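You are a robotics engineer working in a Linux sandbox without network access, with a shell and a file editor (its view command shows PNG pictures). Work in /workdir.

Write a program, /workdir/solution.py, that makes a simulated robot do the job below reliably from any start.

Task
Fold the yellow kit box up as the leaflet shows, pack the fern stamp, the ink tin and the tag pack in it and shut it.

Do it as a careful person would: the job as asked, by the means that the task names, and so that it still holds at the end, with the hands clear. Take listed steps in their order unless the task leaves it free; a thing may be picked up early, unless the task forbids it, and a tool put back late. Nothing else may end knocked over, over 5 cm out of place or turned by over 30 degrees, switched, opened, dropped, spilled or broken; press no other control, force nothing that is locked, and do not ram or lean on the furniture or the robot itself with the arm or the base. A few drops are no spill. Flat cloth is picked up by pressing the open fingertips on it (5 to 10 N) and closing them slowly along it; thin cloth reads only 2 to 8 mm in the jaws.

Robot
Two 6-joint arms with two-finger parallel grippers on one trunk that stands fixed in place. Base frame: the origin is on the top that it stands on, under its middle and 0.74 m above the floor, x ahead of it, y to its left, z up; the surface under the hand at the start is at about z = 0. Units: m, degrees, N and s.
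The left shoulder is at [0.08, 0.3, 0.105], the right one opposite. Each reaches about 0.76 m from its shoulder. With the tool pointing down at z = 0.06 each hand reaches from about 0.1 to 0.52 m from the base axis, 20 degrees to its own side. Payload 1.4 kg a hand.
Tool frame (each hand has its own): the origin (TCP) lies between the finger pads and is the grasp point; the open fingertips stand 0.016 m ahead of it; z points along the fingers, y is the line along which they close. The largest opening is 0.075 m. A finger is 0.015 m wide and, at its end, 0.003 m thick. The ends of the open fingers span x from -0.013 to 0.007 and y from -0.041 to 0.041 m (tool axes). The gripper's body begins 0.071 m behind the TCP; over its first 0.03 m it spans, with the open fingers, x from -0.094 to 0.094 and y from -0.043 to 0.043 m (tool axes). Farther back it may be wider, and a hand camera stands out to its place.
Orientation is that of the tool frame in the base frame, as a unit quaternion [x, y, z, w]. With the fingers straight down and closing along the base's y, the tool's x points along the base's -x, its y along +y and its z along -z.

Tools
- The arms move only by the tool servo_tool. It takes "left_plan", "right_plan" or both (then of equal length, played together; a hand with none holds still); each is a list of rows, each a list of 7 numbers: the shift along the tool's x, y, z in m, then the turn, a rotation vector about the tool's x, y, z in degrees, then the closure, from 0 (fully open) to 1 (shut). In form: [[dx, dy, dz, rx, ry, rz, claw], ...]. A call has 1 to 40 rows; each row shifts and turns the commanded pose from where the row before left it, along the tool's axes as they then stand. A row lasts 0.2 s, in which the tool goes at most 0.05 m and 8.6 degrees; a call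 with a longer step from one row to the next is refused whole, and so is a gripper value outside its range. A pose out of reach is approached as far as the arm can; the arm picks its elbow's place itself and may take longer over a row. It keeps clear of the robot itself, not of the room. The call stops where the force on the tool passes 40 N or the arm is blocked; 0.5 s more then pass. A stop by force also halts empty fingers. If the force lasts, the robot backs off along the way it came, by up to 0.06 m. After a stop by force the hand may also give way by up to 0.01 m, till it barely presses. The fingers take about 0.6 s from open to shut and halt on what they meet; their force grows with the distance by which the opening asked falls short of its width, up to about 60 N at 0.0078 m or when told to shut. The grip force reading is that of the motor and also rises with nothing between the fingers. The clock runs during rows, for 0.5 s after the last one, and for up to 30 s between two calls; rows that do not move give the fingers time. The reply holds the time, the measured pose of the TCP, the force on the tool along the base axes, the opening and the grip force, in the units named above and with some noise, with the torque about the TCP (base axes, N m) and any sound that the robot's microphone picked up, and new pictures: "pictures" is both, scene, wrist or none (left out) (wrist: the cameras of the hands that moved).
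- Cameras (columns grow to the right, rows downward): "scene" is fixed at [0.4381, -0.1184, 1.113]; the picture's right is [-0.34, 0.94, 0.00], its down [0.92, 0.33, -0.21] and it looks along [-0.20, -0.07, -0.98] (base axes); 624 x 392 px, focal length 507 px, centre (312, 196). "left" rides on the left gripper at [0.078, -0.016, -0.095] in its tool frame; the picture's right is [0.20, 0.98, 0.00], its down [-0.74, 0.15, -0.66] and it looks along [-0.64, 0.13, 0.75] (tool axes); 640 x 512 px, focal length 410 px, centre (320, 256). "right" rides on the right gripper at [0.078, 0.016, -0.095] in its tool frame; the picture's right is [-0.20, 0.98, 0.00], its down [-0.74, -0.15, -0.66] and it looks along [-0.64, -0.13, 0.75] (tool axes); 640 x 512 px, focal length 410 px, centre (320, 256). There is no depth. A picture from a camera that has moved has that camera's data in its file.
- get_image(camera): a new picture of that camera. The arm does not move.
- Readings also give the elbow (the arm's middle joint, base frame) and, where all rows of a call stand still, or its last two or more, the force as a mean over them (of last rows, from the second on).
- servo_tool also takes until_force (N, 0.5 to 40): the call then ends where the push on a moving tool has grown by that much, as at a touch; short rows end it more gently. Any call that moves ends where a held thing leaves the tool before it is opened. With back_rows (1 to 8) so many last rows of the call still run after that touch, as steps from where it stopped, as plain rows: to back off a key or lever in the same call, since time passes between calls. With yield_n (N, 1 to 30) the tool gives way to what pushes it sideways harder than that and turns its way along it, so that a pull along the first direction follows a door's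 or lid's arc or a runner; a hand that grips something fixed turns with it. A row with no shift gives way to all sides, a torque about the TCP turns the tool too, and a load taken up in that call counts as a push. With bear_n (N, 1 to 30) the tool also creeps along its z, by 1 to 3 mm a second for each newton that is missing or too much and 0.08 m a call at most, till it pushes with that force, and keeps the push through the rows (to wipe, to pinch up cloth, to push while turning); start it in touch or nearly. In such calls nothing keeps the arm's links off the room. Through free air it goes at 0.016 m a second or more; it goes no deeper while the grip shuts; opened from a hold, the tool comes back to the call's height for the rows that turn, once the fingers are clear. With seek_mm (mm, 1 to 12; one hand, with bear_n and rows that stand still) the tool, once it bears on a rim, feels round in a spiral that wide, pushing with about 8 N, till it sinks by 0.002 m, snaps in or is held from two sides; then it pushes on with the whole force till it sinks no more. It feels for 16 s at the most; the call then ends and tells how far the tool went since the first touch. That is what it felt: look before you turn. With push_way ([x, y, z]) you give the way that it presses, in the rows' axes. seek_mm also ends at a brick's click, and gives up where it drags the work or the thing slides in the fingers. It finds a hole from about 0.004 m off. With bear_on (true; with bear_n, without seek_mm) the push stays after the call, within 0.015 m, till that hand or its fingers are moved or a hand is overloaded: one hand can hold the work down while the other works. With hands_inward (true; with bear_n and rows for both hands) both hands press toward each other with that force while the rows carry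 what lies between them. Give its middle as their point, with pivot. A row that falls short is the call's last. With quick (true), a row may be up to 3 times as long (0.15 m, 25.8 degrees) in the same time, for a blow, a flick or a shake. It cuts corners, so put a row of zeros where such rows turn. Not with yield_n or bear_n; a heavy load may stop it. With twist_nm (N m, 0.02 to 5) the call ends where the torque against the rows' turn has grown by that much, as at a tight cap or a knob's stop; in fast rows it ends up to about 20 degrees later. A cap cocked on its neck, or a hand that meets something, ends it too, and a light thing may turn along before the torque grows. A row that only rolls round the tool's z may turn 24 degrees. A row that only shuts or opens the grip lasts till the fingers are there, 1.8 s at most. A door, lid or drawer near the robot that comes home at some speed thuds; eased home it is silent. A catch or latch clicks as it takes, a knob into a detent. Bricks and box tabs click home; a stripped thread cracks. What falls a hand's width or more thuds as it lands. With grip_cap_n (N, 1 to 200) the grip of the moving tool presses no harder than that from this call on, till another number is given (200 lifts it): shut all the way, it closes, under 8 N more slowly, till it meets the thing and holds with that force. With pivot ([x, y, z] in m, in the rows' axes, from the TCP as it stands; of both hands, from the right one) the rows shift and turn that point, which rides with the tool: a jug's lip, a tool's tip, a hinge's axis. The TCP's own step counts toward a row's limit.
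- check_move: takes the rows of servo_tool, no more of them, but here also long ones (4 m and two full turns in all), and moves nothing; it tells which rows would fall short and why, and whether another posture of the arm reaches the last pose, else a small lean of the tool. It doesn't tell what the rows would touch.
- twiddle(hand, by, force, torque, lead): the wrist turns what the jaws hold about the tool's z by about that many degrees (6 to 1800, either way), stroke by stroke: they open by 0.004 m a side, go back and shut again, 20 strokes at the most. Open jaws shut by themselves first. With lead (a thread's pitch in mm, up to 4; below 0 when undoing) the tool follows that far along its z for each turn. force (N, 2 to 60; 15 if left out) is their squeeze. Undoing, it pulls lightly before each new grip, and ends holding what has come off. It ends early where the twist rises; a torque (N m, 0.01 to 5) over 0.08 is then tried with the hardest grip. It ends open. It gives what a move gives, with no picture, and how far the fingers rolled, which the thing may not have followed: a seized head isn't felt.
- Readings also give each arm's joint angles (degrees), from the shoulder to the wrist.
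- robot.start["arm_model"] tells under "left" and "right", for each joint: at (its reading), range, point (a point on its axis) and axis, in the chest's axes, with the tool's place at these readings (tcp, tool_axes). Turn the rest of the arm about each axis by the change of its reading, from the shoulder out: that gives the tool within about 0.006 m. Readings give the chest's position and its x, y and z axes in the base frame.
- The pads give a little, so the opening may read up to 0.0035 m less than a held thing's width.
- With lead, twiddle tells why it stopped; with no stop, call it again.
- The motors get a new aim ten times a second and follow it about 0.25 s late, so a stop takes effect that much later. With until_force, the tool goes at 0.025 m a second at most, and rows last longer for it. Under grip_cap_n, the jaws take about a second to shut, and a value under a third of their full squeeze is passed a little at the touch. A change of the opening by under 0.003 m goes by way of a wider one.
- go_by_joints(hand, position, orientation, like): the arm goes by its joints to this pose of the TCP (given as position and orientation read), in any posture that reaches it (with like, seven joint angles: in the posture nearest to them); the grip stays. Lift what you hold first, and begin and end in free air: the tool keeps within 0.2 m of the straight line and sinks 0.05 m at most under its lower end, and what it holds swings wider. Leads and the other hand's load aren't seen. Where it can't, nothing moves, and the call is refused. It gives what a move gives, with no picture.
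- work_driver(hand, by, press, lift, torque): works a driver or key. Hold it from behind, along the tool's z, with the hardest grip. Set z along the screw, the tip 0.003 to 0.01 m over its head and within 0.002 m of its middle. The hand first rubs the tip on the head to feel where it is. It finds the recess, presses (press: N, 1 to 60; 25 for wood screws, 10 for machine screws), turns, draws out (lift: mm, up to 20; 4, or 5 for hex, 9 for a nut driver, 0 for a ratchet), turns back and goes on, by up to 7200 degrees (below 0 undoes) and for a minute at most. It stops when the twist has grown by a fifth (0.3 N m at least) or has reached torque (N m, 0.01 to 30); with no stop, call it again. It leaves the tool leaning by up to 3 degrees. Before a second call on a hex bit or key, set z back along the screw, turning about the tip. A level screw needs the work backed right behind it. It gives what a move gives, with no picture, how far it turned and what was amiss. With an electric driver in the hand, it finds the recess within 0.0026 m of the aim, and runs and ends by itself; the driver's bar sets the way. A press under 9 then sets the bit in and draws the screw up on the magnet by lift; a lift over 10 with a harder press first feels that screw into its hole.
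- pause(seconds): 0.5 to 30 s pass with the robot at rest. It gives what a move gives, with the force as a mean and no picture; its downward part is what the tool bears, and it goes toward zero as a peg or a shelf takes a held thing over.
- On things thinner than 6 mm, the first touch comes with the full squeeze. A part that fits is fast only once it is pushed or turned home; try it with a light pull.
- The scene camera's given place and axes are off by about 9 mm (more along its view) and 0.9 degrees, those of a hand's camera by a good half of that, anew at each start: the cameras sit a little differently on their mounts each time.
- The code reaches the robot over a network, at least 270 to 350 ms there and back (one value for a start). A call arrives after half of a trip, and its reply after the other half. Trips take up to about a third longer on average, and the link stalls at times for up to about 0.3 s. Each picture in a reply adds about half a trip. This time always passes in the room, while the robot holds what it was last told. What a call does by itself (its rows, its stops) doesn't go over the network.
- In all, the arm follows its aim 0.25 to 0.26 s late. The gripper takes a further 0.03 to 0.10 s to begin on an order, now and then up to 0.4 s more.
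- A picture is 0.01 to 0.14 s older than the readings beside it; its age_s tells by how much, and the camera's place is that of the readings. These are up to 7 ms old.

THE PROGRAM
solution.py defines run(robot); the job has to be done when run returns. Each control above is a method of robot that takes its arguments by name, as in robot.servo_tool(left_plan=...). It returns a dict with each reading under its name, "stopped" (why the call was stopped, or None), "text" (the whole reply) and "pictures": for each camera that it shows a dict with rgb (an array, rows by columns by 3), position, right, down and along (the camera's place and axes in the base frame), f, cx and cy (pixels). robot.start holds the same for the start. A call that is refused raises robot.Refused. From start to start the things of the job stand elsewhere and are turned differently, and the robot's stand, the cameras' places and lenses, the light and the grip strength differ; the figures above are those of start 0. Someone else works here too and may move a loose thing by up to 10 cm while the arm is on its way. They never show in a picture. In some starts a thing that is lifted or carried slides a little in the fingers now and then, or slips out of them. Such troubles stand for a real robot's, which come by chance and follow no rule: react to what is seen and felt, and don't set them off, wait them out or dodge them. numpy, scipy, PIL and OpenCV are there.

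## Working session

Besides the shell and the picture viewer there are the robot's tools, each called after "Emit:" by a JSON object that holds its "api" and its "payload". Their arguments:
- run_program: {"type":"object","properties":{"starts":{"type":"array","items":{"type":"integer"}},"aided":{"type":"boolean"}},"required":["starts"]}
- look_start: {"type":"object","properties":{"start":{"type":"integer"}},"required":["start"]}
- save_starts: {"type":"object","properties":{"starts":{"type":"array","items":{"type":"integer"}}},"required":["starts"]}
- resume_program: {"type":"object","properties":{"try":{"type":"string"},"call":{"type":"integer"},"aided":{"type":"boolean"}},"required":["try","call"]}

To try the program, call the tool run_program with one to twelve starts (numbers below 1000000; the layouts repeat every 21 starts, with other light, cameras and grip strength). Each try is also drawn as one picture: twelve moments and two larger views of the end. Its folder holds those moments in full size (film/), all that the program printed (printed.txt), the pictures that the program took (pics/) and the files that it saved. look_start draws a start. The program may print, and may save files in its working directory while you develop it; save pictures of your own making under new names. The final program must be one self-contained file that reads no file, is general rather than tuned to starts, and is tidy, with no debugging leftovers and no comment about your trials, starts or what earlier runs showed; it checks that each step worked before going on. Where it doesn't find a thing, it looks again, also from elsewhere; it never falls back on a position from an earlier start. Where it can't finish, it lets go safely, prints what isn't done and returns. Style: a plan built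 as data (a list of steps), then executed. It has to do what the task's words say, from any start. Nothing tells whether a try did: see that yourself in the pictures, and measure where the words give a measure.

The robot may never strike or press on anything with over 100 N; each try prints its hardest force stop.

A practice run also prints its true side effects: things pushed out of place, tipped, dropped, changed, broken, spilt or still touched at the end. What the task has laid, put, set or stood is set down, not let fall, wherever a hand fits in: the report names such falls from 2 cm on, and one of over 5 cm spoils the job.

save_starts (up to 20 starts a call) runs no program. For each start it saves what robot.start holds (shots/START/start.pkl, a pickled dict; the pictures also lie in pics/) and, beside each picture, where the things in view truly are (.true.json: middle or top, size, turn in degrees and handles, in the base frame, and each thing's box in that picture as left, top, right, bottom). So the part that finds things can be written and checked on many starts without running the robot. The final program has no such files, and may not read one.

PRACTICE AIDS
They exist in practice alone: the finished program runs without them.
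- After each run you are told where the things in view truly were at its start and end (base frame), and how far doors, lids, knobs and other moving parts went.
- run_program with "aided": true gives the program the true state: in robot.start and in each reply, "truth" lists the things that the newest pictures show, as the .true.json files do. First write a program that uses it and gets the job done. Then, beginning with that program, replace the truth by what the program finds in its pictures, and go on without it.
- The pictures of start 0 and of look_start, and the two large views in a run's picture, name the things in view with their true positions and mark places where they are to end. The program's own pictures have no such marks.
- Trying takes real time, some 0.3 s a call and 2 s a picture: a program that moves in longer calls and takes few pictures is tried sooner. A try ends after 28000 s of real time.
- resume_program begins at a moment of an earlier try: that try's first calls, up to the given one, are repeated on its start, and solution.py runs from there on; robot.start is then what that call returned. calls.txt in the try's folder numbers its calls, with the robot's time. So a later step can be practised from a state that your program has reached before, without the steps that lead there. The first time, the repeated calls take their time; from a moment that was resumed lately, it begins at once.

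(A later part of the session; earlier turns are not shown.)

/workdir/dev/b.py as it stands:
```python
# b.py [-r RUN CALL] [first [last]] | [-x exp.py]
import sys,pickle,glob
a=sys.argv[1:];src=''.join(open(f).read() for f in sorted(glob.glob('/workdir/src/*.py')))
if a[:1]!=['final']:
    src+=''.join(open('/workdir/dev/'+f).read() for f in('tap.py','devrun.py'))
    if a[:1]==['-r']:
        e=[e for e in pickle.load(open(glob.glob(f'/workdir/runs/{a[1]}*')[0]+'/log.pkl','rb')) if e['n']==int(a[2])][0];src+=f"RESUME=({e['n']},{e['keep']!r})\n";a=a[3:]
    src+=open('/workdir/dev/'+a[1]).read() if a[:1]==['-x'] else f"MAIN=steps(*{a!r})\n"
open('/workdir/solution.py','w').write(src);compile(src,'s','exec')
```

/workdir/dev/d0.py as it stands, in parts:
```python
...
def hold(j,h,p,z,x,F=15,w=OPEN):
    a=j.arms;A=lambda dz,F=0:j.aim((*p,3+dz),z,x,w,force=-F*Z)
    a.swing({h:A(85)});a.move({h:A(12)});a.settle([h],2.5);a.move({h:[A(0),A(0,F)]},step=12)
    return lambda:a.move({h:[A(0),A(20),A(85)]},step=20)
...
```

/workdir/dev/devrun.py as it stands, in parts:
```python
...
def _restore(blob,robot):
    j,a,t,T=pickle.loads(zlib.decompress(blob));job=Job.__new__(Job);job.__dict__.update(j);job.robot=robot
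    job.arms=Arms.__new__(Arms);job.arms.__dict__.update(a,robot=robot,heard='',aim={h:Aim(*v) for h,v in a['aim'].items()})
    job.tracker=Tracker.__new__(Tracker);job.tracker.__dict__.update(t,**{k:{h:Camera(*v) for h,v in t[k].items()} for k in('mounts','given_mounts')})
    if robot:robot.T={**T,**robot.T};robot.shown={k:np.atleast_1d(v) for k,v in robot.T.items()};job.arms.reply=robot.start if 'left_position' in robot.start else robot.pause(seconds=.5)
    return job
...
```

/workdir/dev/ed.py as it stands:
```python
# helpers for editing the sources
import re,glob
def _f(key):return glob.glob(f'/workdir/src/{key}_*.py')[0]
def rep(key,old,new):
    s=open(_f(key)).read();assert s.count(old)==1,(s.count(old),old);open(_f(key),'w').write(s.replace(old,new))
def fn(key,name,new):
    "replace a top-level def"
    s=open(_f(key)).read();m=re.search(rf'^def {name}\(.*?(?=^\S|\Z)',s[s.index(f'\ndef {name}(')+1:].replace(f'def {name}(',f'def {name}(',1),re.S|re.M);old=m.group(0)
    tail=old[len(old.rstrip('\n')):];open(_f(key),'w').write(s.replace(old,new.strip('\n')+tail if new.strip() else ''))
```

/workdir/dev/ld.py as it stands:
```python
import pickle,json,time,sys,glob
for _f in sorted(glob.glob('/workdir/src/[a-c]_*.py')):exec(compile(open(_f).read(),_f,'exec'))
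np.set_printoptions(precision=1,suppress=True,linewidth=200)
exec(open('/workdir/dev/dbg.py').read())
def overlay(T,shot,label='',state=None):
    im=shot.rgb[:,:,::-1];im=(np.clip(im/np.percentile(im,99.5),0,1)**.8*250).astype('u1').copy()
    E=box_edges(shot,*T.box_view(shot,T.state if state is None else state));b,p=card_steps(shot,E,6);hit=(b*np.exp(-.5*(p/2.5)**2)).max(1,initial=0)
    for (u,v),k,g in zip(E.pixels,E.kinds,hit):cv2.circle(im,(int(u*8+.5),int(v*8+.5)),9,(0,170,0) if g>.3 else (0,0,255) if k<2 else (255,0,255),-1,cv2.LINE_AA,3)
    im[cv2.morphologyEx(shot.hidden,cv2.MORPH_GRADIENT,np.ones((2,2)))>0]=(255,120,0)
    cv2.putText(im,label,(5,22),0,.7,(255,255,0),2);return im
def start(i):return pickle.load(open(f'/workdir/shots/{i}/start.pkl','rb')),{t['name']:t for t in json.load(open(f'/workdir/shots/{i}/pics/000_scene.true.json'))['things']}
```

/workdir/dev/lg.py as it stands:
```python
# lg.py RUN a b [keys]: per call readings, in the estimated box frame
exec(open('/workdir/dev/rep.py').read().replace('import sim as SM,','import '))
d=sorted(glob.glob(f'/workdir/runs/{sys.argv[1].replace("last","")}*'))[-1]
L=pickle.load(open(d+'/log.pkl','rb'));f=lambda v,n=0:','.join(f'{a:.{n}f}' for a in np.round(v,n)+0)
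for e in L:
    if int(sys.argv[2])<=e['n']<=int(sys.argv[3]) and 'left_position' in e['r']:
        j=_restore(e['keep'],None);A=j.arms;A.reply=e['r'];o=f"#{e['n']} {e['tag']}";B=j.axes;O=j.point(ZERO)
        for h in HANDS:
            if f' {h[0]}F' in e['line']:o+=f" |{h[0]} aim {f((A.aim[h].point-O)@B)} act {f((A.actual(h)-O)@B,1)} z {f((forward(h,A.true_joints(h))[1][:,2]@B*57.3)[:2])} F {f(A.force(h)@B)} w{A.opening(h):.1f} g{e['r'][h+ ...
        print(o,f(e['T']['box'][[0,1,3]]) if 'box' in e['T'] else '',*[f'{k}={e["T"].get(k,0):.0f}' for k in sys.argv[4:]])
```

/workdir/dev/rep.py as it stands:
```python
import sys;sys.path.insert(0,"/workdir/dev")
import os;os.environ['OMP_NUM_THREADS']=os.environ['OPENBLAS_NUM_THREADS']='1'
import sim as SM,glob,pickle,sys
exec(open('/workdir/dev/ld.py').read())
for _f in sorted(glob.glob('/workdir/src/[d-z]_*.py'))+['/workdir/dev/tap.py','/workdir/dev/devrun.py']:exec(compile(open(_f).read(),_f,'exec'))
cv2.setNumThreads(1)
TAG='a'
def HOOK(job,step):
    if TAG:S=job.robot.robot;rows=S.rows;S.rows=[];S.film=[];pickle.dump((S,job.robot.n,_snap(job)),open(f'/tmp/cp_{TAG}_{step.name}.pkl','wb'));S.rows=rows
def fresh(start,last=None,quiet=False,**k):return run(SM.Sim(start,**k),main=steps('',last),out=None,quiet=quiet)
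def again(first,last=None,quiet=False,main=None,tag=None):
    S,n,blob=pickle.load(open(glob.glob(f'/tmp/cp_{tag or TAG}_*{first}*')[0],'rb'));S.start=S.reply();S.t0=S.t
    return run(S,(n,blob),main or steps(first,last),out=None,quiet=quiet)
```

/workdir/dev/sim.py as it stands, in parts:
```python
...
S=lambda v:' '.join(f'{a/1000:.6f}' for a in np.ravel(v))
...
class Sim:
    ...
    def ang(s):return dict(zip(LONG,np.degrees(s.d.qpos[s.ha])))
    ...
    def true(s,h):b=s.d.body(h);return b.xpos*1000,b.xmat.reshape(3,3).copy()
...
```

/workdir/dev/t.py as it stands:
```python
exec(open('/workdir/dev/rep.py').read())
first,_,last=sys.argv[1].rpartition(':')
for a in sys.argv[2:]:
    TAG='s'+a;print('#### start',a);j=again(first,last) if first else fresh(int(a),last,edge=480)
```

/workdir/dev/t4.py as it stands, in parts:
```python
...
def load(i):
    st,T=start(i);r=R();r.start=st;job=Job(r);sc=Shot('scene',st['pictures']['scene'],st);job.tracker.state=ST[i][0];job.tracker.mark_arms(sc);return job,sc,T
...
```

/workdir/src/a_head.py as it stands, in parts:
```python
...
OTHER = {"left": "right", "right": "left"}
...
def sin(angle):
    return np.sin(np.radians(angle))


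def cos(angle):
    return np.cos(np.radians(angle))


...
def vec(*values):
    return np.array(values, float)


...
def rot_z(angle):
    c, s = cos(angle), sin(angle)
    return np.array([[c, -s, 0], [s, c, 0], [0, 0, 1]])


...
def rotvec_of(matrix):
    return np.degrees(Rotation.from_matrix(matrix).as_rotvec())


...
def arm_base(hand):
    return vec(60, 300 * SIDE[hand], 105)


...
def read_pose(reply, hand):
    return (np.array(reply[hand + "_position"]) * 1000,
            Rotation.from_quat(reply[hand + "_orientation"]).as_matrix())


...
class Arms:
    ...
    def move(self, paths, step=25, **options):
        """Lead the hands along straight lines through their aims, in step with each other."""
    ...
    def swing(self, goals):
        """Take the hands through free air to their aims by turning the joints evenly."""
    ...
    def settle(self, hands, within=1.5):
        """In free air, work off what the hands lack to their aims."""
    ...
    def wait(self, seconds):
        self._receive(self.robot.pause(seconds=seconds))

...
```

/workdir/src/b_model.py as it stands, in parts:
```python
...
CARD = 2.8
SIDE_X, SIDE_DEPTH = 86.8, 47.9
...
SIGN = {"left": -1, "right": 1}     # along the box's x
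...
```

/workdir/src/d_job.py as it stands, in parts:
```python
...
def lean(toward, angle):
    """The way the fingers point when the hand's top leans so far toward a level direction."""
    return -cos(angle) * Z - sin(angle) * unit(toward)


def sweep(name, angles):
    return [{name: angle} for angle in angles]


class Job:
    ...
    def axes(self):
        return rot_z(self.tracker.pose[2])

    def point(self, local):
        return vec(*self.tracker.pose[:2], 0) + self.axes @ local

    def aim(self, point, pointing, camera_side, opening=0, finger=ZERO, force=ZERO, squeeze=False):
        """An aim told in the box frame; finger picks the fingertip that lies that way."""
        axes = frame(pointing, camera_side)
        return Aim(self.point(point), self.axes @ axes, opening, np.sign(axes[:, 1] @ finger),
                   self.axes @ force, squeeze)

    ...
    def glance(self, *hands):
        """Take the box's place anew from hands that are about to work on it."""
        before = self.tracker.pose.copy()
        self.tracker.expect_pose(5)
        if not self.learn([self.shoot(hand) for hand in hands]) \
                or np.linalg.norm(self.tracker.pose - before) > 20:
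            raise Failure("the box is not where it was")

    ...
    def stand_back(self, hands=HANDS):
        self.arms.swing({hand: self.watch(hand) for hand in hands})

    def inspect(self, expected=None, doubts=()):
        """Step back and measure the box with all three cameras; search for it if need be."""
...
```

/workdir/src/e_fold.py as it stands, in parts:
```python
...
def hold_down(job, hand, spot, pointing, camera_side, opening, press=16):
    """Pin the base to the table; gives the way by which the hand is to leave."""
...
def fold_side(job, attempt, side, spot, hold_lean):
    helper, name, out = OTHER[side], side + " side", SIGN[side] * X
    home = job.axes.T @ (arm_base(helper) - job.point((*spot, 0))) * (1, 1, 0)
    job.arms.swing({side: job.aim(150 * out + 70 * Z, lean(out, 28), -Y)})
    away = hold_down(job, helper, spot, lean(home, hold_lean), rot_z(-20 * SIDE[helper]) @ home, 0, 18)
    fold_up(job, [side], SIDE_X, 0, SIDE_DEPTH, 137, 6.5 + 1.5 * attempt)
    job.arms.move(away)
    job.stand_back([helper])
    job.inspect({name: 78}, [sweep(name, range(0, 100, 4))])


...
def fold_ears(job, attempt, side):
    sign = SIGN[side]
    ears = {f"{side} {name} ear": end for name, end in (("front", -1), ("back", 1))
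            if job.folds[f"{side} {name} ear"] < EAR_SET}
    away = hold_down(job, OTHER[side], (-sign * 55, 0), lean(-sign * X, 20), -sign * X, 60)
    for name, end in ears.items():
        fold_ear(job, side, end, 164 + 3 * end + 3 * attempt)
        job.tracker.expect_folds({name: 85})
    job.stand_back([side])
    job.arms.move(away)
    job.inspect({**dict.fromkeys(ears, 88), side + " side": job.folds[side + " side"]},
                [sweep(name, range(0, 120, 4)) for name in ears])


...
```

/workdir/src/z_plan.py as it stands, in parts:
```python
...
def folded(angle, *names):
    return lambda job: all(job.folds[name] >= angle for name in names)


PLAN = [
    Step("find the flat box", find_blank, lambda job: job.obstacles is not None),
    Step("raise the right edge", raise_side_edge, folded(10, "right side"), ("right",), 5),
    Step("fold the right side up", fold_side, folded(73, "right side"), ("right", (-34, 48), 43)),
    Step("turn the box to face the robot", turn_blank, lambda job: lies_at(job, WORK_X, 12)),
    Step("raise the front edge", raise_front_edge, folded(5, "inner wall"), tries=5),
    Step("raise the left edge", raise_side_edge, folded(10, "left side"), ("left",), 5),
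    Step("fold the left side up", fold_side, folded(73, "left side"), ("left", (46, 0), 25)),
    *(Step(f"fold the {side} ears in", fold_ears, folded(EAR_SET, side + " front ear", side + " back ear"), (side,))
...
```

```bash
cd /workdir/dev; cat > /tmp/e.py <<'E'
exec(open('ed.py').read())
fn('e','pry','');fn('e','raise_front_edge','');fn('e','raise_side_edge','')
fn('e','fold_up','''
def fold_up(job, hand, crease, out, depth, camera_side, angle, push):
    """Lift a flat panel by rubbing up its cut edge, bring it over, and hold it there to set."""
    arms = job.arms

    def at(away, height, slant=28, force=(0, 0)):
        return job.aim(vec(*crease, height) + away * out, lean(out, slant), camera_side,
                       force=force[0] * out + force[1] * Z)

    def on_arc(swing, force=0, radius=depth - 14):
        normal = vec(-sin(swing), cos(swing))
        return at(*vec(radius * cos(swing), radius * sin(swing) + CARD / 2) - 4 * normal, force=force * normal)

    arms.swing({hand: at(depth + 9, 65, 12)})
    job.glance(hand)
    arms.move({hand: at(depth + 9, 10, 12)})
    arms.settle([hand])
    arms.move({hand: [at(depth + 9, -1, 12), at(depth + 7, -2, 12, (-1, -4)), at(depth + 3, -2, 12, (-5, -4)),
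                      at(depth + 3, 0, 12, (-5, 0)), at(depth + 3, 6, 12, (-5, 0)), at(depth - 2, 18, 22, (-4.5, 0)),
                      *(on_arc(a, np.interp(a, (60, angle), (4, push))) for a in np.linspace(60, angle, 6))]}, step=8)
    arms.wait(5)
    arms.move({hand: [*(on_arc(a, push * max(0, a - 90) / (angle - 90)) for a in np.linspace(angle, 55, 5)),
                      on_arc(55, radius=depth + 45)]}, step=14)
''')
rep('e','fold_up(job, [side], SIDE_X, 0, SIDE_DEPTH, 137','fold_up(job, side, SIDE_X * out[:2], out, SIDE_DEPTH, -Y, 137')
rep('e','@ home, 0, 18)','@ home, 0, 22)');rep('e','70 * Z, lean(out, 28)','70 * Z, lean(out, 12)')
s=open('/workdir/src/z_plan.py').read();open('/workdir/src/z_plan.py','w').write(''.join(l for l in s.splitlines(True) if '_edge' not in l))
E
python3 /tmp/e.py; python3 t.py 'left side' 9 5 > /tmp/o1 & python3 t.py 'left side' 15 20 > /tmp/o2; wait; cat /tmp/o1 /tmp/o2 | grep -v 'see1' | cut -c1-130
```

```text
#### start 9
== @0 find the flat box
== @21 fold the right side up
#33 fold_up t63 rF2,0,8 w-0  RBE=-5 RFE=-6 RS=133  
#34 fold_up t69  box=250,-155,1,10,0 RFE=-8 RS=136  
#35 fold_up t72 rF-1,2,-1 w-0  RBE=0 RFE=0 RS=74  
   @42 see3 0.99 0.8,-0.6,0.1 RS~73
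#52 fold_up t105 rF4,-2,6 w-0  RBE=-5 RFE=-4 RS=132  
#54 fold_up t113 rF0,1,-1 w-0  RBE=0 RFE=0 RS=79  
   @61 see3 0.98 0.7,-0.4,0.1 RS~77(79)
== @61 turn the box to face the robot
#65 slide t132 rF5,2,0 w3  RS=90  
#66 slide t141 rF2,-2,0 w3  box=285,-86,3,-91,1  
#67 slide t142 rF-1,-2,-2 w3  box=284,-82,4,-91,1  
#68 slide t145 rF-1,3,-2 w44  box=284,-79,1,-91,0 RS=79  
   @73 see3 0.94 0.1,-0.2,-0.0 RS~79
== @73 fold the left side up
#75 hold_down t153 rF0,-4,2 w-0  {'rcam-mount!': 56} 
#83 fold_up t168 lF-2,8,6 w-0  LBE=-5 LFE=-5 LS=133  
#84 fold_up t173  LFE=-6  
#85 fold_up t176 lF-2,-1,-2 w-0  LBE=0 LFE=0 LS=78  
#87 stand_back t181 rF0,4,0 w-0  {'rcam-mount!': 55} 
   @92 see3 0.90 -0.1,-0.1,-0.1 LS~78
== @92 end t=184.5
#### start 5
== @0 find the flat box
   @10 see3 0.98 0.1,-3.5,-0.0
== @21 fold the right side up
#23 hold_down t42 lF5,-2,3 w-0  {'lcam-mount!': 58} 
#26 hold_down t47 lF-4,2,26 w-0  box=263,-1,1,-26,0 {'lcam-mount!': 53} 
#32 fold_up t59 rF-4,-4,-1 w-0  RS=9  
#35 fold_side t70 lF4,-1,-3 w-0  {'lcam-mount!': 33} 
   @41 see3 0.96 -0.2,-0.3,0.0 RS~8
#43 hold_down t83 lF5,-2,2 w-0  {'lcam-mount!': 44} 
#46 hold_down t88 lF-4,0,27 w-0  box=266,-4,1,-26,0 {'lcam-mount!': 49} 
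#52 fold_up t99 rF-1,-6,5 w-0  RBE=-5 RFE=-5 RS=133  
#54 fold_up t108 rF4,2,3 w-0  RBE=0 RFE=0 RS=78  
#55 fold_side t111 lF5,-1,-3 w-0  {'lcam-mount!': 29} 
   @61 see3 0.97 -0.4,-0.7,0.0 RS~76
== @61 turn the box to face the robot
#65 slide t125 rF4,2,1 w3  box=267,-4,3,-26,1 RS=89  
#66 slide t132 rF-3,1,0 w3  box=281,-79,4,-90,2 LLW=2 LS=1  
#67 slide t135 rF-1,1,-2 w44  box=281,-77,1,-90,0 LLW=0 LS=0 RS=78  
   @72 see3 0.97 -0.3,-1.0,0.1 RS~75(78)
== @72 fold the left side up
#74 hold_down t143 rF0,-2,2 w-0  {'rcam-mount!': 49} 
#77 hold_down t148 rF-1,0,26 w-0  {'rcam-mount!': 17} 
#82 fold_up t158 lF-3,7,6 w-0  LBE=-5 LFE=-5 LS=134  
#83 fold_up t164  LFE=-7  
#84 fold_up t167 lF-1,-2,-2 w-0  LBE=0 LFE=0 LS=75  
#86 stand_back t171 rF0,1,-2 w-0  {'rcam-mount!': 48} 
   @91 see3 0.89 -0.5,-0.3,-0.2 LS~75
== @91 end t=174.7
#### start 15
== @0 find the flat box
   @10 see3 0.97 8.9,-1.6,0.5
   @19 see3 0.98 3.2,-1.8,-0.1
== @21 fold the right side up
#33 fold_up t66 rF2,-1,2 w-0  RS=1  
   @42 see3 0.98 0.5,-0.6,-0.1 RS~1
#47 hold_down t99 lF-1,1,24 w-0  box=241,-217,1,23,0  
#52 fold_up t109 rF13,5,7 w-0  RS=17  
#53 fold_up t115  box=238,-218,1,23,0 RS=13  
#54 fold_up t118 rF-2,0,-2 w-0  RS=21  
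   @61 see3 0.97 0.5,-0.3,-0.0 RS~20
#70 fold_up t152 rF10,5,7 w-0  box=239,-219,1,23,0 RBE=-4 RFE=-3 RS=131  
#71 fold_up t157  RFE=-5 RS=133  
#72 fold_up t161 rF-2,-1,-1 w-0  RBE=0 RFE=0 RS=77  
   @79 see3 0.97 0.8,0.1,0.0 RS~74(77)
== @79 turn the box to face the robot
#83 slide t181 rF4,2,0 w3  box=241,-220,2,22,0 RS=90  
#84 slide t190 rF5,-1,1 w3  box=302,-140,3,-88,1  
#85 slide t192 rF6,0,1 w3  box=285,-116,4,-91,1 BW=-2  
#86 slide t195 rF-1,2,-4 w44  box=285,-112,1,-91,0 BW=0 RS=77  
   @91 see3 0.96 0.1,-0.5,0.1 RS~74(77)
== @91 fold the left side up
#93 hold_down t202 rF2,-2,2 w-0  {'rcam-mount!': 68} 
#96 hold_down t207 rF-1,1,26 w-0  {'rcam-mount!': 34} 
#100 fold_up t216 lF-4,8,6 w-0  LBE=-4 LFE=-5 LS=133  
#101 fold_up t222  LFE=-6  
#102 fold_up t225 lF0,-1,-2 w-0  LBE=0 LFE=0 LS=74  
#103 fold_side t228 rF2,-2,-1 w-0  {'rcam-mount!': 16} 
#104 stand_back t229 rF0,4,-2 w-0  {'rcam-mount!': 66} 
   @109 see3 0.92 0.1,-0.7,0.1 LS~74
== @109 end t=233.0
#### start 20
== @0 find the flat box
== @21 fold the right side up
#32 fold_up t62 rF2,0,3 w-0  RS=31  
   @41 see3 0.97 -0.2,-0.6,-0.0 RS~31
#46 hold_down t94 lF0,1,24 w-0  box=319,-193,1,4,0  
#50 fold_up t103 rF7,1,7 w-0  RBE=-3 RFE=-3 RS=130  
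#51 fold_up t108  RBE=-6 RFE=-6 RS=134  
#52 fold_up t112 rF-11,-4,-3 w-0  RBE=0 RFE=0 RS=78  
   @59 see3 0.98 0.3,-0.2,0.1 RS~76(78)
== @59 turn the box to face the robot
#64 slide t132 rF8,2,1 w3  RS=90  
#65 slide t140 rF6,2,0 w3  box=293,-95,4,-89,1  
#66 slide t142 rF6,2,2 w3  box=283,-82,4,-91,1  
#67 slide t145 rF0,1,-3 w44  box=283,-79,1,-91,0 RS=78  
   @72 see3 0.97 -0.1,-0.0,0.0 RS~76(78)
== @72 fold the left side up
#74 hold_down t153 rF-1,-2,3 w-0  {'rcam-mount!': 49} 
#77 hold_down t158 rF-3,0,27 w-0  {'rcam-mount!': 16} 
#82 fold_up t168 lF-2,6,6 w-0  LBE=-4 LFE=-5 LS=133  
#84 fold_up t176 lF0,-1,-3 w-0  LBE=0 LFE=0 LS=78  
#86 stand_back t181 rF0,2,-2 w-0  {'rcam-mount!': 48} 
   @91 see3 0.89 -0.3,0.3,-0.1 LS~78
== @91 end t=184.5
```

```bash
cd /workdir/dev; cat > tr.py <<'E'
# tr.py step hand axis keys starts: true tip trace
exec(open('/workdir/dev/rep.py').read())
TAG=None
import mujoco
def trace(S,h,ax,keys,t0=0,t1=1e9,zmax=45,n=22,d=3):
    last=None
    for t,q in S.rows:
        if not t0<=t<=t1:continue
        S.d.qpos[:]=q;mujoco.mj_kinematics(S.m,S.d);Pp,R=S.true(h);b=S.d.body('base');B=b.xmat.reshape(3,3);p=(Pp+R@[0,0,16]-b.xpos*[1000,1000,0])@B;z=R[:,2]@B;v=np.r_[p*(1,1,3),[S.ang()[k]/4 for k in keys]]
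        if p[2]<zmax and n and (last is None or np.abs(v-last).max()>d):n-=1;last=v;print(f'[{p[ax]:.0f},{p[2]:.1f} /{np.degrees(np.arcsin(z[ax])):.0f}',*[f'{k}{S.ang()[k]:.0f}' for k in keys],end='] ')
    print()
if __name__=='__main__' and len(sys.argv)>4:
  for st in sys.argv[5:]:
    sp=[s for s in PLAN if sys.argv[1] in s.name][0]
    j=again(sys.argv[1],main=lambda job:sp.action(job,0,*sp.arguments),tag='s'+st,quiet=True);S=j.robot.robot
    t0=[e['r']['t'] for e,f in zip(j.robot.log,j.robot.log[1:]) if f['r']['t']-e['r']['t']>4 and f['tag'] not in('hold_down','fold_side')][0]
    trace(S,sys.argv[2],int(sys.argv[3]),sys.argv[4].split(','),t0+.6)
E
python3 tr.py 'right side' right 0 RS 15 20 5 9
```

```text
   @42 see3 0.98 0.5,-0.6,-0.1 RS~1
== @42 end t=85.5
[145,7.7 /-12 RS0] [146,4.2 /-12 RS0] [143,0.8 /-12 RS0] [137,0.5 /-12 RS0] [137,2.8 /-12 RS3] [136,9.0 /-12 RS10] [134,16.4 /-14 RS20] [134,17.9 /-18 RS22] [133,18.9 /-21 RS19] [121,22.5 /-24 RS2] [113,28.7 /-24 RS2] [106,32.6 /-24 RS1] [100,36.4 /-24 RS1] [95,38.5 /-24 RS1] [90,39.4 /-24 RS1] [86,39.7 /-25 RS1] [81,39.5 /-25 RS1] [76,38.7 /-26 RS1] [71,37.5 /-27 RS1] [67,35.7 /-28 RS1] [62,34.0 /-29 RS1] [59,31.4 /-30 RS1] 
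   @41 see3 0.97 -0.2,-0.6,-0.0 RS~31
== @41 end t=80.8
[145,8.4 /-12 RS0] [144,2.0 /-12 RS0] [144,0.5 /-12 RS0] [137,0.5 /-13 RS0] [137,2.9 /-13 RS3] [136,9.4 /-12 RS11] [134,17.3 /-11 RS20] [132,22.2 /-11 RS26] [131,24.0 /-11 RS29] [127,30.2 /-11 RS38] [121,36.8 /-11 RS48] [117,40.3 /-11 RS55] [113,42.9 /-11 RS61] [63,42.2 /-20 RS123] [59,39.0 /-20 RS129] [43,33.6 /-24 RS32] [42,25.7 /-25 RS31] [42,20.8 /-26 RS31] [45,23.6 /-24 RS31] [54,31.2 /-22 RS31] [66,37.3 /-20 RS31] [78,36.9 /-18 RS31] 
   @41 see3 0.96 -0.2,-0.3,0.0 RS~8
== @41 end t=76.6
[145,7.3 /-12 RS0] [145,2.7 /-12 RS0] [145,0.5 /-12 RS0] [138,0.5 /-13 RS0] [137,4.6 /-12 RS5] [136,11.9 /-13 RS14] [134,18.3 /-14 RS22] [134,17.2 /-18 RS21] [132,21.0 /-20 RS25] [127,30.5 /-21 RS38] [124,33.7 /-21 RS43] [119,38.5 /-23 RS52] [113,42.6 /-24 RS60] [60,43.4 /-31 RS9] [57,39.0 /-31 RS9] [55,35.7 /-31 RS9] [53,30.8 /-31 RS9] [52,25.5 /-30 RS9] [52,24.3 /-30 RS9] [53,28.7 /-30 RS9] [60,38.7 /-29 RS9] [69,41.0 /-28 RS9] 
   @42 see3 0.99 0.8,-0.6,0.1 RS~73
== @42 end t=81.9
[145,6.9 /-12 RS0] [146,3.1 /-12 RS0] [145,0.5 /-12 RS0] [137,0.5 /-13 RS0] [137,5.1 /-13 RS6] [134,16.4 /-16 RS20] [135,15.2 /-17 RS18] [132,21.0 /-17 RS25] [132,22.2 /-17 RS27] [129,27.2 /-16 RS34] [125,33.0 /-16 RS42] [121,36.3 /-15 RS48] [119,38.3 /-15 RS51] [116,40.3 /-15 RS56] [113,42.2 /-15 RS60] [111,43.5 /-15 RS63] [67,44.0 /-24 RS118] [60,39.5 /-25 RS128] [56,37.2 /-27 RS132] [54,35.3 /-28 RS136] [54,38.1 /-28 RS131] [61,38.2 /-26 RS78] 
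```

```bash
cd /workdir/dev; cat > /tmp/e.py <<'E'
exec(open('ed.py').read())
fn('e','fold_up','''
class Hinge(NamedTuple):
    """A panel that lies flat on the table, and the closed hand that is to fold it up."""
    job: Job
    hand: str
    crease: np.ndarray
    out: np.ndarray         # from the crease to the panel's free edge
    depth: float
    camera_side: np.ndarray

    def at(self, swing, radius, slant=28, under=0, push=0, thrust=0):
        """An aim by the panel as it stands at that swing; push acts across it, thrust toward the crease."""
        along, normal = cos(swing) * self.out + sin(swing) * Z, cos(swing) * Z - sin(swing) * self.out
        return self.job.aim(self.crease + CARD / 2 * Z + radius * along - under * normal, lean(self.out, slant),
                            self.camera_side, force=push * normal - thrust * along)

    def lift_edge(self, angle=42, thrust=5.5):
        """Rub the cut edge up from the table, so that it stays high enough to get under."""
        arms, hand, depth = self.job.arms, self.hand, self.depth
        arms.swing({hand: self.at(0, depth + 9, 5, -65)})
        self.job.glance(hand)
        arms.move({hand: self.at(0, depth + 9, 5, -9)})
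        arms.settle([hand])
        arms.move({hand: [self.at(0, depth + 9, 5, 2), self.at(0, depth + 7, 5, 3, -4, 1),
                          self.at(0, depth + 3, 5, 3, -4, thrust), self.at(0, depth + 3, 5, 1, 0, thrust),
                          *(self.at(a, depth + 3, 5, 1, a / 25, thrust) for a in np.linspace(7, angle, 5))]}, step=8)
        arms.wait(1)
        arms.move({hand: [self.at(angle - 12, depth + 6, 5), self.at(10, depth + 16, 20),
                          self.at(0, depth + 10, under=-1)]}, step=12)

    def fold(self, angle, push):
        """Get under the panel, bring it up and over, and hold it there to set."""
        arms, radius = self.job.arms, self.depth - 14
        arms.move({self.hand: [self.at(0, self.depth - 8, under=-1)] + [
            self.at(a, radius, under=min(4, a / 15), push=push * a / angle) for a in np.linspace(15, angle, 9)]},
            step=8)
        arms.wait(5)
        arms.move({self.hand: [self.at(a, radius, under=4, push=push * max(0, a - 90) / (angle - 90))
                               for a in np.linspace(angle, 55, 5)] + [self.at(55, self.depth + 45)]}, step=14)
''')
fn('e','fold_side','''
def hold_from_afar(job, hand):
    """Pin the base with a hand that leans toward its shoulder, clear of the other arm."""
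    spot = vec(-34, 48, 0)
    home = job.axes.T @ (arm_base(hand) - job.point(spot)) * (1, 1, 0)
    slant = np.interp(np.linalg.norm(home), (300, 460), (15, 43))
    return hold_down(job, hand, spot[:2], lean(home - 200 * X * (slant < 25), slant), rot_z(-20) @ home, 0, 22)


def hold_from_side(job, hand):
    out = SIGN[hand] * X
    return hold_down(job, hand, 55 * out[:2], lean(out, 20), out, 60, 20)


def fold_side(job, attempt, side, hold):
    helper, name, out = OTHER[side], side + " side", SIGN[side] * X
    hinge = Hinge(job, side, SIDE_X * out, out, SIDE_DEPTH, -Y)
    job.arms.swing({side: hinge.at(0, SIDE_DEPTH + 15, 5, -70)})
    away = hold(job, helper)
    hinge.lift_edge()
    hinge.fold(137, 7 + attempt / 2)
    job.arms.move(away)
    job.stand_back([helper])
    job.inspect({name: 78}, [sweep(name, range(0, 100, 4))])
''')
rep('z','folded(73, "right side"), ("right", (-34, 48), 43)','folded(70, "right side"), ("right", hold_from_afar), 4');rep('z','folded(73, "left side"), ("left", (46, 0), 25)','folded(70, "left side"), ("left", hold_from_side), 4')
rep('e','''    away = hold_down(job, OTHER[side], (-sign * 55, 0), lean(-sign * X, 20), -sign * X, 60)
''','''    away = hold_from_side(job, OTHER[side])
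''')
rep('e','''    sign = SIGN[side]
    ears =''','    ears =')
E
python3 /tmp/e.py; python3 t.py 'right side:left side' 9 5 > /tmp/o1 & python3 t.py 'right side:right side' 15 20 > /tmp/o2; wait; cat /tmp/o1 /tmp/o2 | grep -v 'see1\|slide' | cut -c1-130; python3 b.py '' 'right ears'
```

```text
#### start 9
== @21 fold the right side up
#34 lift_edge t62 rF9,4,2 w-0  RS=47  
#36 lift_edge t66 rF-1,0,2 w-0  RS=17  
#37 fold t71 rF3,0,7 w-0  RBE=-3 RFE=-2 RS=129  
#38 fold t76  RBE=-5 RFE=-5 RS=133  
#39 fold t79 rF0,0,-2 w-0  RBE=0 RFE=0 RS=77  
   @46 see3 0.99 0.9,-0.6,0.1 RS~75(77)
== @46 turn the box to face the robot
   @60 see3 0.98 0.4,-0.3,0.0 RS~74(77)
== @60 fold the left side up
#71 lift_edge t135 lF-4,10,1 w-0  LS=47  
#72 lift_edge t136  LS=49  
#73 lift_edge t138 lF4,-4,1 w-0  LS=18  
#74 fold t144 lF-4,9,4 w-0  LBE=-4 LFE=-4 LS=132  
#76 fold t152 lF-2,-2,-3 w-0  LBE=0 LFE=0 LS=77  
   @83 see3 0.89 -0.1,-0.1,-0.1 LS~77
== @83 end t=160.9
#### start 5
== @21 fold the right side up
#32 lift_edge t55 rF3,-3,-2 w-0  RS=53  
#33 lift_edge t57  RS=56  
#34 lift_edge t59 rF-5,-2,-1 w-0  RS=21  
#35 fold t64 rF7,0,7 w-0  RBE=-4 RFE=-3 RS=131  
#36 fold t70  RBE=-6 RFE=-5 RS=134  
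#37 fold t72 rF4,3,2 w-0  RBE=0 RFE=0 RS=78  
   @44 see3 0.97 0.5,-0.9,-0.0 RS~75(78)
== @44 turn the box to face the robot
   @57 see3 0.97 0.7,-1.1,0.1 RS~75(78)
== @57 fold the left side up
#59 hold_down t109 rF-3,0,-1 w60  {'rcam-mount!': 15} 
#68 lift_edge t122 lF-4,10,1 w-0  LS=45  
#69 lift_edge t123  LS=47  
#70 lift_edge t125 lF5,-3,0 w-0  LS=17  
#71 fold t130 lF-3,10,6 w-0  LBE=-4 LFE=-4 LS=131  
#73 fold t139 lF0,-2,-2 w-0  LBE=0 LFE=0 LS=77  
   @80 see3 0.89 -0.1,-0.1,-0.1 LS~77
== @80 end t=147.8
#### start 15
== @21 fold the right side up
#33 lift_edge t64 rF8,4,3 w-0  RS=51  
#35 lift_edge t67 rF-2,2,0 w-0  RS=20  
#36 fold t72 rF7,2,7 w-0  box=241,-216,1,23,0 RBE=-2 RFE=-2 RS=129  
#37 fold t78  RBE=-5 RFE=-4 RS=133  
#38 fold t81 rF0,0,-2 w-0  RBE=0 RFE=0 RS=77  
   @45 see3 0.97 0.4,-0.6,-0.1 RS~74(77)
== @45 end t=91.8
#### start 20
== @21 fold the right side up
#31 lift_edge t59 rF14,4,4 w-0  RS=41  
#33 lift_edge t62 rF1,1,2 w-0  RS=15  
#34 fold t67 rF6,-1,9 w-0  RBE=-4 RFE=-3 RS=131  
#35 fold t73  RBE=-7 RFE=-7 RS=136  
#36 fold t76 rF-10,-2,-3 w-0  RBE=0 RFE=0 RS=79  
   @43 see3 0.98 -0.2,-0.6,-0.0 RS~76(79)
== @43 end t=86.4
```

Emit:
{"api": "run_program", "payload": {"starts": [12,15], "aided": true}}

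```text
start 12: the program ran to its end; ended at 251 s after 108 calls; force stops 0; side effects: none; picture: runs/031_start12/film.png
truly, at the start (base frame, m): yellow kit box middle [0.163, -0.112, 0.002], turned -1.0 degrees; fern stamp middle [0.371, -0.436, 0.015], turned 90.0 degrees; yellow kit box inside top [0.163, -0.11, 0.003], turned -1.0 degrees; ink tin middle [0.283, -0.436, 0.015], turned 90.0 degrees; tag pack middle [0.195, -0.435, 0.015], turned 90.0 degrees; orange t-shirt middle [0.272, -0.6, 0.03], its own corners (two of the hem, then the upper outer ends) [[0.243, -0.572, 0.001], [0.243, -0.592, 0.003], [0.291, -0.685, 0.001], [0.211, -0.532, 0.006]], the middle of its top edge [0.385, -0.558, 0.006], 21% lying open; yellow t-shirt middle [0.25, 0.234, 0.032], its own corners (two of the hem, then the upper outer ends) [[0.282, 0.212, 0.001], [0.282, 0.232, 0.003], [0.234, 0.324, 0.001], [0.314, 0.172, 0.006]], the middle of its top edge [0.138, 0.2, 0.004], 21% lying open; folded teal t-shirt middle [0.025, -0.625, 0.031], turned 91.0 degrees; baren knob middle [0.155, -0.78, 0.017], turned -90.0 degrees; folded teal t-shirt middle [0.015, -0.629, 0.01], turned 89.0 degrees; goods board middle [0.283, -0.436, 0.003], turned 90.0 degrees; yellow kit box right lid wing middle [0.265, 0.086, 0.002], turned to -0.0 degrees (shut 90.0, open 0.0); yellow kit box lid flap middle [0.166, 0.175, 0.003], turned to 0.0 degrees (shut 90.0, open 0.0); yellow kit box lid middle [0.165, 0.084, 0.002], turned to 0.4 degrees (shut 90.0, open 0.0); yellow kit box right back ear middle [0.274, -0.013, 0.002], turned to -0.0 degrees (shut 90.0, open 0.0); yellow kit box inner wall middle [0.161, -0.267, 0.002], turned to 0.0 degrees (shut 90.0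, open 0.0)
truly, at the end (base frame, m): yellow kit box middle [0.163, -0.114, 0.002], turned -1.0 degrees; fern stamp middle [0.371, -0.436, 0.015], turned 90.0 degrees; yellow kit box inside top [0.163, -0.113, 0.003], turned -1.0 degrees; ink tin middle [0.283, -0.436, 0.015], turned 90.0 degrees; tag pack middle [0.195, -0.435, 0.015], turned 90.0 degrees; yellow kit box wall top middle [0.162, -0.243, 0.002], turned to 0.0 degrees (shut 90.0, open 0.0); yellow kit box inner wall middle [0.162, -0.27, 0.002], turned to 0.0 degrees (shut 90.0, open 0.0); yellow kit box front wall middle [0.162, -0.215, 0.002], turned to 0.0 degrees (shut 90.0, open 0.0); yellow kit box lid middle [0.166, 0.082, 0.003], turned to 0.4 degrees (shut 90.0, open 0.0); yellow kit box right lid wing middle [0.266, 0.084, 0.003], turned to -0.0 degrees (shut 90.0, open 0.0); yellow kit box lid flap middle [0.167, 0.173, 0.004], turned to 0.0 degrees (shut 90.0, open 0.0); yellow kit box right front ear middle [0.273, -0.218, 0.002], turned to 0.0 degrees (shut 90.0, open 0.0); yellow kit box back wall middle [0.165, -0.014, 0.002], turned to 0.3 degrees (shut 90.0, open 0.0); yellow t-shirt middle [0.25, 0.234, 0.032], its own corners (two of the hem, then the upper outer ends) [[0.282, 0.212, 0.001], [0.282, 0.232, 0.003], [0.234, 0.324, 0.001], [0.314, 0.172, 0.006]], the middle of its top edge [0.138, 0.2, 0.004], 21% lying open; yellow kit box right back ear middle [0.275, -0.015, 0.002], turned to 0.1 degrees (shut 90.0, open 0.0); yellow kit box left front ear middle [0.052, -0.216, 0.002], turned to 0.1 degrees (shut 90.0, open 0.0)
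truly, parts that move: yellow kit box right lid wing turns from 90 (shut) to 0 (open) degrees: -0 at the start, -0 to -0 on the way, -0 at the end; yellow kit box lid flap turns from 90 (shut) to 0 (open) degrees: 0 at the start, 0 to 0 on the way, 0 at the end; yellow kit box lid turns from 90 (shut) to 0 (open) degrees: 0.4 at the start, 0.4 to 0.4 on the way, 0.4 at the end; yellow kit box right back ear turns from 90 (shut) to 0 (open) degrees: -0 at the start, -0 to 0.1 on the way, 0.1 at the end; yellow kit box inner wall turns from 90 (shut) to 0 (open) degrees: 0 at the start, 0 to 0 on the way, 0 at the end; yellow kit box back wall turns from 90 (shut) to 0 (open) degrees: 0.2 at the start, 0.2 to 0.3 on the way, 0.3 at the end; yellow kit box right side turns from 90 (shut) to 0 (open) degrees: -0 at the start, -0 to 0.3 on the way, 0 at the end; yellow kit box left side turns from 90 (shut) to 0 (open) degrees: -0 at the start, -0 to 0.2 on the way, 0.2 at the end

start 15: the program ran to its end; ended at 163 s after 83 calls; force stops 0; side effects: none; picture: runs/031_start15/film.png
truly, at the start (base frame, m): yellow kit box middle [0.24, -0.214, 0.002], turned 23.0 degrees; fern stamp middle [0.382, -0.492, 0.015], turned 89.0 degrees; yellow kit box inside top [0.239, -0.212, 0.003], turned 23.0 degrees; ink tin middle [0.294, -0.49, 0.015], turned 89.0 degrees; tag pack middle [0.206, -0.488, 0.015], turned 89.0 degrees; folded teal t-shirt middle [0.075, -0.675, 0.031], turned 91.0 degrees; orange t-shirt middle [0.325, -0.644, 0.032], its own corners (two of the hem, then the upper outer ends) [[0.293, -0.622, 0.001], [0.293, -0.642, 0.003], [0.341, -0.734, 0.001], [0.261, -0.582, 0.006]], the middle of its top edge [0.436, -0.61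, 0.004], 21% lying open; folded teal t-shirt middle [0.065, -0.679, 0.01], turned 89.0 degrees; yellow t-shirt middle [0.3, 0.184, 0.032], its own corners (two of the hem, then the upper outer ends) [[0.332, 0.162, 0.001], [0.332, 0.182, 0.003], [0.284, 0.274, 0.001], [0.364, 0.122, 0.006]], the middle of its top edge [0.189, 0.15, 0.004], 21% lying open; goods board middle [0.294, -0.49, 0.003], turned 89.0 degrees; baren knob middle [0.205, -0.83, 0.017], turned -90.0 degrees; yellow kit box left front ear middle [0.178, -0.351, 0.002], turned to -0.0 degrees (shut 90.0, open 0.0); yellow kit box inner wall middle [0.3, -0.357, 0.002], turned to 0.0 degrees (shut 90.0, open 0.0); baren cover middle [0.175, -0.935, 0.011], turned 90.0 degrees; yellow kit box wall top middle [0.29, -0.332, 0.002], turned to -0.0 degrees (shut 90.0, open 0.0); yellow kit box right lid wing middle [0.255, 0.009, 0.002], turned to 0.0 degrees (shut 90.0, open 0.0)
truly, at the end (base frame, m): yellow kit box middle [0.229, -0.221, 0.002], turned 23.0 degrees; fern stamp middle [0.382, -0.492, 0.015], turned 89.0 degrees; yellow kit box inside top [0.228, -0.219, 0.003], turned 23.0 degrees; ink tin middle [0.294, -0.49, 0.015], turned 89.0 degrees; tag pack middle [0.206, -0.488, 0.015], turned 89.0 degrees; yellow kit box left side middle [0.127, -0.263, 0.002], turned to 0.1 degrees (shut 90.0, open 0.0); yellow kit box left front ear middle [0.166, -0.358, 0.002], turned to 0.1 degrees (shut 90.0, open 0.0); yellow kit box right lid wing middle [0.245, 0.002, 0.002], turned to 0.0 degrees (shut 90.0, open 0.0); yellow kit box lid flap middle [0.119, 0.045, 0.002], turned to 0.0 degrees (shut 90.0, open 0.0); yellow kit box lid middle [0.154, -0.039, 0.002], turned to -0.0 degrees (shut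 90.0, open 0.0); yellow kit box front wall middle [0.268, -0.314, 0.002], turned to 0.0 degrees (shut 90.0, open 0.0); yellow kit box wall top middle [0.278, -0.339, 0.002], turned to 0.0 degrees (shut 90.0, open 0.0); yellow kit box inner wall middle [0.289, -0.364, 0.002], turned to 0.0 degrees (shut 90.0, open 0.0); yellow t-shirt middle [0.3, 0.184, 0.032], its own corners (two of the hem, then the upper outer ends) [[0.332, 0.162, 0.001], [0.332, 0.182, 0.003], [0.284, 0.274, 0.001], [0.364, 0.122, 0.006]], the middle of its top edge [0.189, 0.15, 0.004], 21% lying open; yellow kit box left back ear middle [0.089, -0.17, 0.002], turned to 0.2 degrees (shut 90.0, open 0.0); yellow kit box right back ear middle [0.293, -0.086, 0.002], turned to 0.2 degrees (shut 90.0, open 0.0)
truly, parts that move: yellow kit box left front ear turns from 90 (shut) to 0 (open) degrees: -0 at the start, -0 to 0.1 on the way, 0.1 at the end; yellow kit box inner wall turns from 90 (shut) to 0 (open) degrees: 0 at the start, 0 to 0 on the way, 0 at the end; yellow kit box wall top turns from 90 (shut) to 0 (open) degrees: -0 at the start, -0 to -0 on the way, 0 at the end; yellow kit box right lid wing turns from 90 (shut) to 0 (open) degrees: 0 at the start, 0 to 0 on the way, 0 at the end; yellow kit box front wall turns from 90 (shut) to 0 (open) degrees: -0 at the start, -0 to 0.1 on the way, 0 at the end; yellow kit box back wall turns from 90 (shut) to 0 (open) degrees: -0 at the start, -0 to -0 on the way, 0 at the end; yellow kit box right side turns from 90 (shut) to 0 (open) degrees: 0 at the start, 0 to 0.1 on the way, 0.1 at the end; yellow kit box left side turns from 90 (shut) to 0 (open) degrees: 0 at the start, 0 to 0.2 on the way, 0.1 at the end
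```

```bash
cd /workdir; cut -c1-160 runs/031_start12/out.txt runs/031_start15/out.txt | grep -v see1
```

```text
== @0 find the flat box
   @10 see3 0.92 -6.8,-3.4,0.2
   @19 see3 0.84 -4.9,-1.4,0.4
== @21 fold the right side up
   @44 see3 0.93 -6.9,-0.3,0.1 RS~-2(0)
   @66 see3 0.94 -6.5,-0.2,0.2 RS~-2
#81 fold_side t191 lF1,0,0 w0  box=163,-114,2,-1,0  
   @87 see3 0.94 -6.0,0.3,0.3 RS~-2
   @108 see3 0.94 -5.5,-0.4,0.4 RS~-2
NOT DONE fold the right side up
== @108 end t=249.3
== @0 find the flat box
   @10 see3 0.95 -7.8,-1.8,0.1
   @19 see3 0.95 3.6,1.8,0.8
== @21 fold the right side up
#27 hold_down t61 lF-1,1,0 w0  box=241,-216,2,23,0  stopped in row 16 (left hand): the arm was blocked (hand on something outside); the commanded pose is now th
fold the right side up: a move fell short: stopped in row 16 (left hand): the arm was blocked (hand on something outside); the commanded pose is now the measure
#28 let_go t63 lF0,0,2 w16 rF0,0,0 w16  box=238,-217,2,23,0  
#30 let_go t67 lF0,0,-1 w16  box=237,-215,2,23,0  
#43 hold_down t92 lF0,0,0 w0  box=238,-217,2,23,0  stopped in row 16 (left hand): the arm was blocked (hand on something outside); the commanded pose is now the
fold the right side up: a move fell short: stopped in row 16 (left hand): the arm was blocked (hand on something outside); the commanded pose is now the measure
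#44 let_go t93 lF0,0,1 w16 rF1,0,-1 w16  box=235,-218,2,23,0  
#46 let_go t97 lF1,0,0 w16  box=234,-216,2,23,0  
#59 hold_down t121 lF0,1,0 w0  box=235,-219,2,23,0  stopped in row 16 (left hand): the arm was blocked (hand on something outside); the commanded pose is now th
fold the right side up: a move fell short: stopped in row 16 (left hand): the arm was blocked (hand on something outside); the commanded pose is now the measure
#60 let_go t123 lF0,1,1 w16 rF0,-1,1 w16  box=232,-219,2,23,0  
#75 hold_down t150 lF0,1,0 w0  box=233,-222,2,23,0  stopped in row 16 (left hand): the arm was blocked (hand on something outside); the commanded pose is now th
fold the right side up: a move fell short: stopped in row 16 (left hand): the arm was blocked (hand on something outside); the commanded pose is now the measure
#76 let_go t152 lF0,1,2 w16 rF1,-1,0 w16  box=229,-222,2,23,0  
NOT DONE fold the right side up
== @83 end t=161.2
```

```bash
cd /workdir/dev; python3 lg.py 031_start12 26 58 RS | grep -E 'lift|settle|fold |hold' | cut -c1-110; cat > /tmp/a.py <<'E'
exec(open('/workdir/dev/rep.py').read())
for run,ns in(('031_start15',(27,)),('031_start12',range(25,35))):
  L=pickle.load(open(f'/workdir/runs/{run}/log.pkl','rb'))
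  for e in L:
    if e['n'] in ns and e['tag']=='hold_down':
        j=_restore(e['keep'],None);p,R=j.arms.command['left'];a=j.arms.aim['left'];q,Q=read_pose(e['r'],'left');print(e['n'],np.linalg.norm(p-q),np.linalg.norm(rotvec_of(R.T@Q)))
E
python3 /tmp/a.py; sed -n 27,28p ../runs/031_start15/calls.txt | cut -c1-200
```

```text
#26 settle |l aim -34,48,15 act -33.6,50.2,12.3 z 5,-25 F 0,1,-1 w0.0 g43 163,-112,-1 RS=-0
#27 settle |l aim -34,48,15 act -33.6,48.6,13.0 z 5,-26 F 1,0,0 w0.0 g43 163,-112,-1 RS=-0
#28 hold_down |l aim -34,48,3 act -37.7,50.8,1.0 z 4,-25 F 0,1,21 w0.0 g43 163,-112,-1 RS=0
#29 lift_edge |r aim 144,0,66 act 143.5,-1.0,64.7 z -5,0 F 1,1,1 w0.0 g45 163,-112,-1 RS=0
#31 lift_edge |r aim 144,0,10 act 142.6,0.0,10.6 z -5,0 F 0,-1,1 w0.0 g46 163,-112,-1 RS=0
#32 lift_edge |r aim 125,0,35 act 95.5,-8.0,32.3 z -12,-2 F 1,0,0 w0.0 g45 163,-112,-1 RS=0
#33 lift_edge 163,-112,-1 RS=0
#34 lift_edge |r aim 145,0,2 act 144.9,-0.4,3.8 z -27,0 F 0,-1,1 w0.0 g46 163,-112,-1 RS=0
#35 fold |r aim 65,0,27 act 47.8,-1.3,26.4 z -30,-1 F 2,1,0 w0.0 g46 163,-112,-1 RS=0
#36 fold 163,-112,-1 RS=0
#37 fold |r aim 140,0,77 act 139.5,-0.5,77.1 z -20,5 F 0,-1,-2 w0.0 g45 163,-112,-1 RS=0
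#46 hold_down |l aim -40,79,85 act -39.5,78.2,87.2 z 5,-26 F -1,0,0 w0.0 g43 163,-112,-1 RS=0
#48 hold_down |l aim -34,48,15 act -33.7,45.3,18.6 z 5,-26 F 1,0,1 w0.0 g43 163,-112,-1 RS=0
#49 settle |l aim -34,48,15 act -34.3,48.1,14.5 z 5,-26 F 0,0,0 w0.0 g43 163,-112,-1 RS=0
#50 hold_down |l aim -34,48,3 act -38.2,54.1,-0.1 z 4,-25 F -1,1,24 w0.0 g42 163,-113,-1 RS=0
#51 lift_edge |r aim 144,0,66 act 143.7,-0.9,65.2 z -5,0 F 0,0,0 w0.0 g46 163,-113,-1 RS=0
#53 lift_edge |r aim 144,0,10 act 143.1,0.0,10.9 z -5,0 F 0,1,0 w0.0 g45 163,-113,-1 RS=0
#54 lift_edge |r aim 125,0,35 act 94.9,-7.6,32.5 z -12,-2 F 0,0,0 w0.0 g46 163,-113,-1 RS=0
#55 lift_edge 163,-113,-1 RS=0
#56 lift_edge |r aim 145,0,2 act 144.6,0.4,3.5 z -27,0 F -2,-2,-1 w0.0 g46 163,-113,-1 RS=0
#57 fold |r aim 65,0,27 act 46.6,-1.4,25.4 z -30,-1 F 1,1,0 w0.0 g46 163,-113,-1 RS=0
#58 fold 163,-113,-1 RS=0
27 174.28166458522966 32.229966445576416
25 2.638478059934087 0.47881079425264406
28 95.23379991526663 18.86020088846992
27 61.2 s servo_tool
28 62.9 s servo_tool
```

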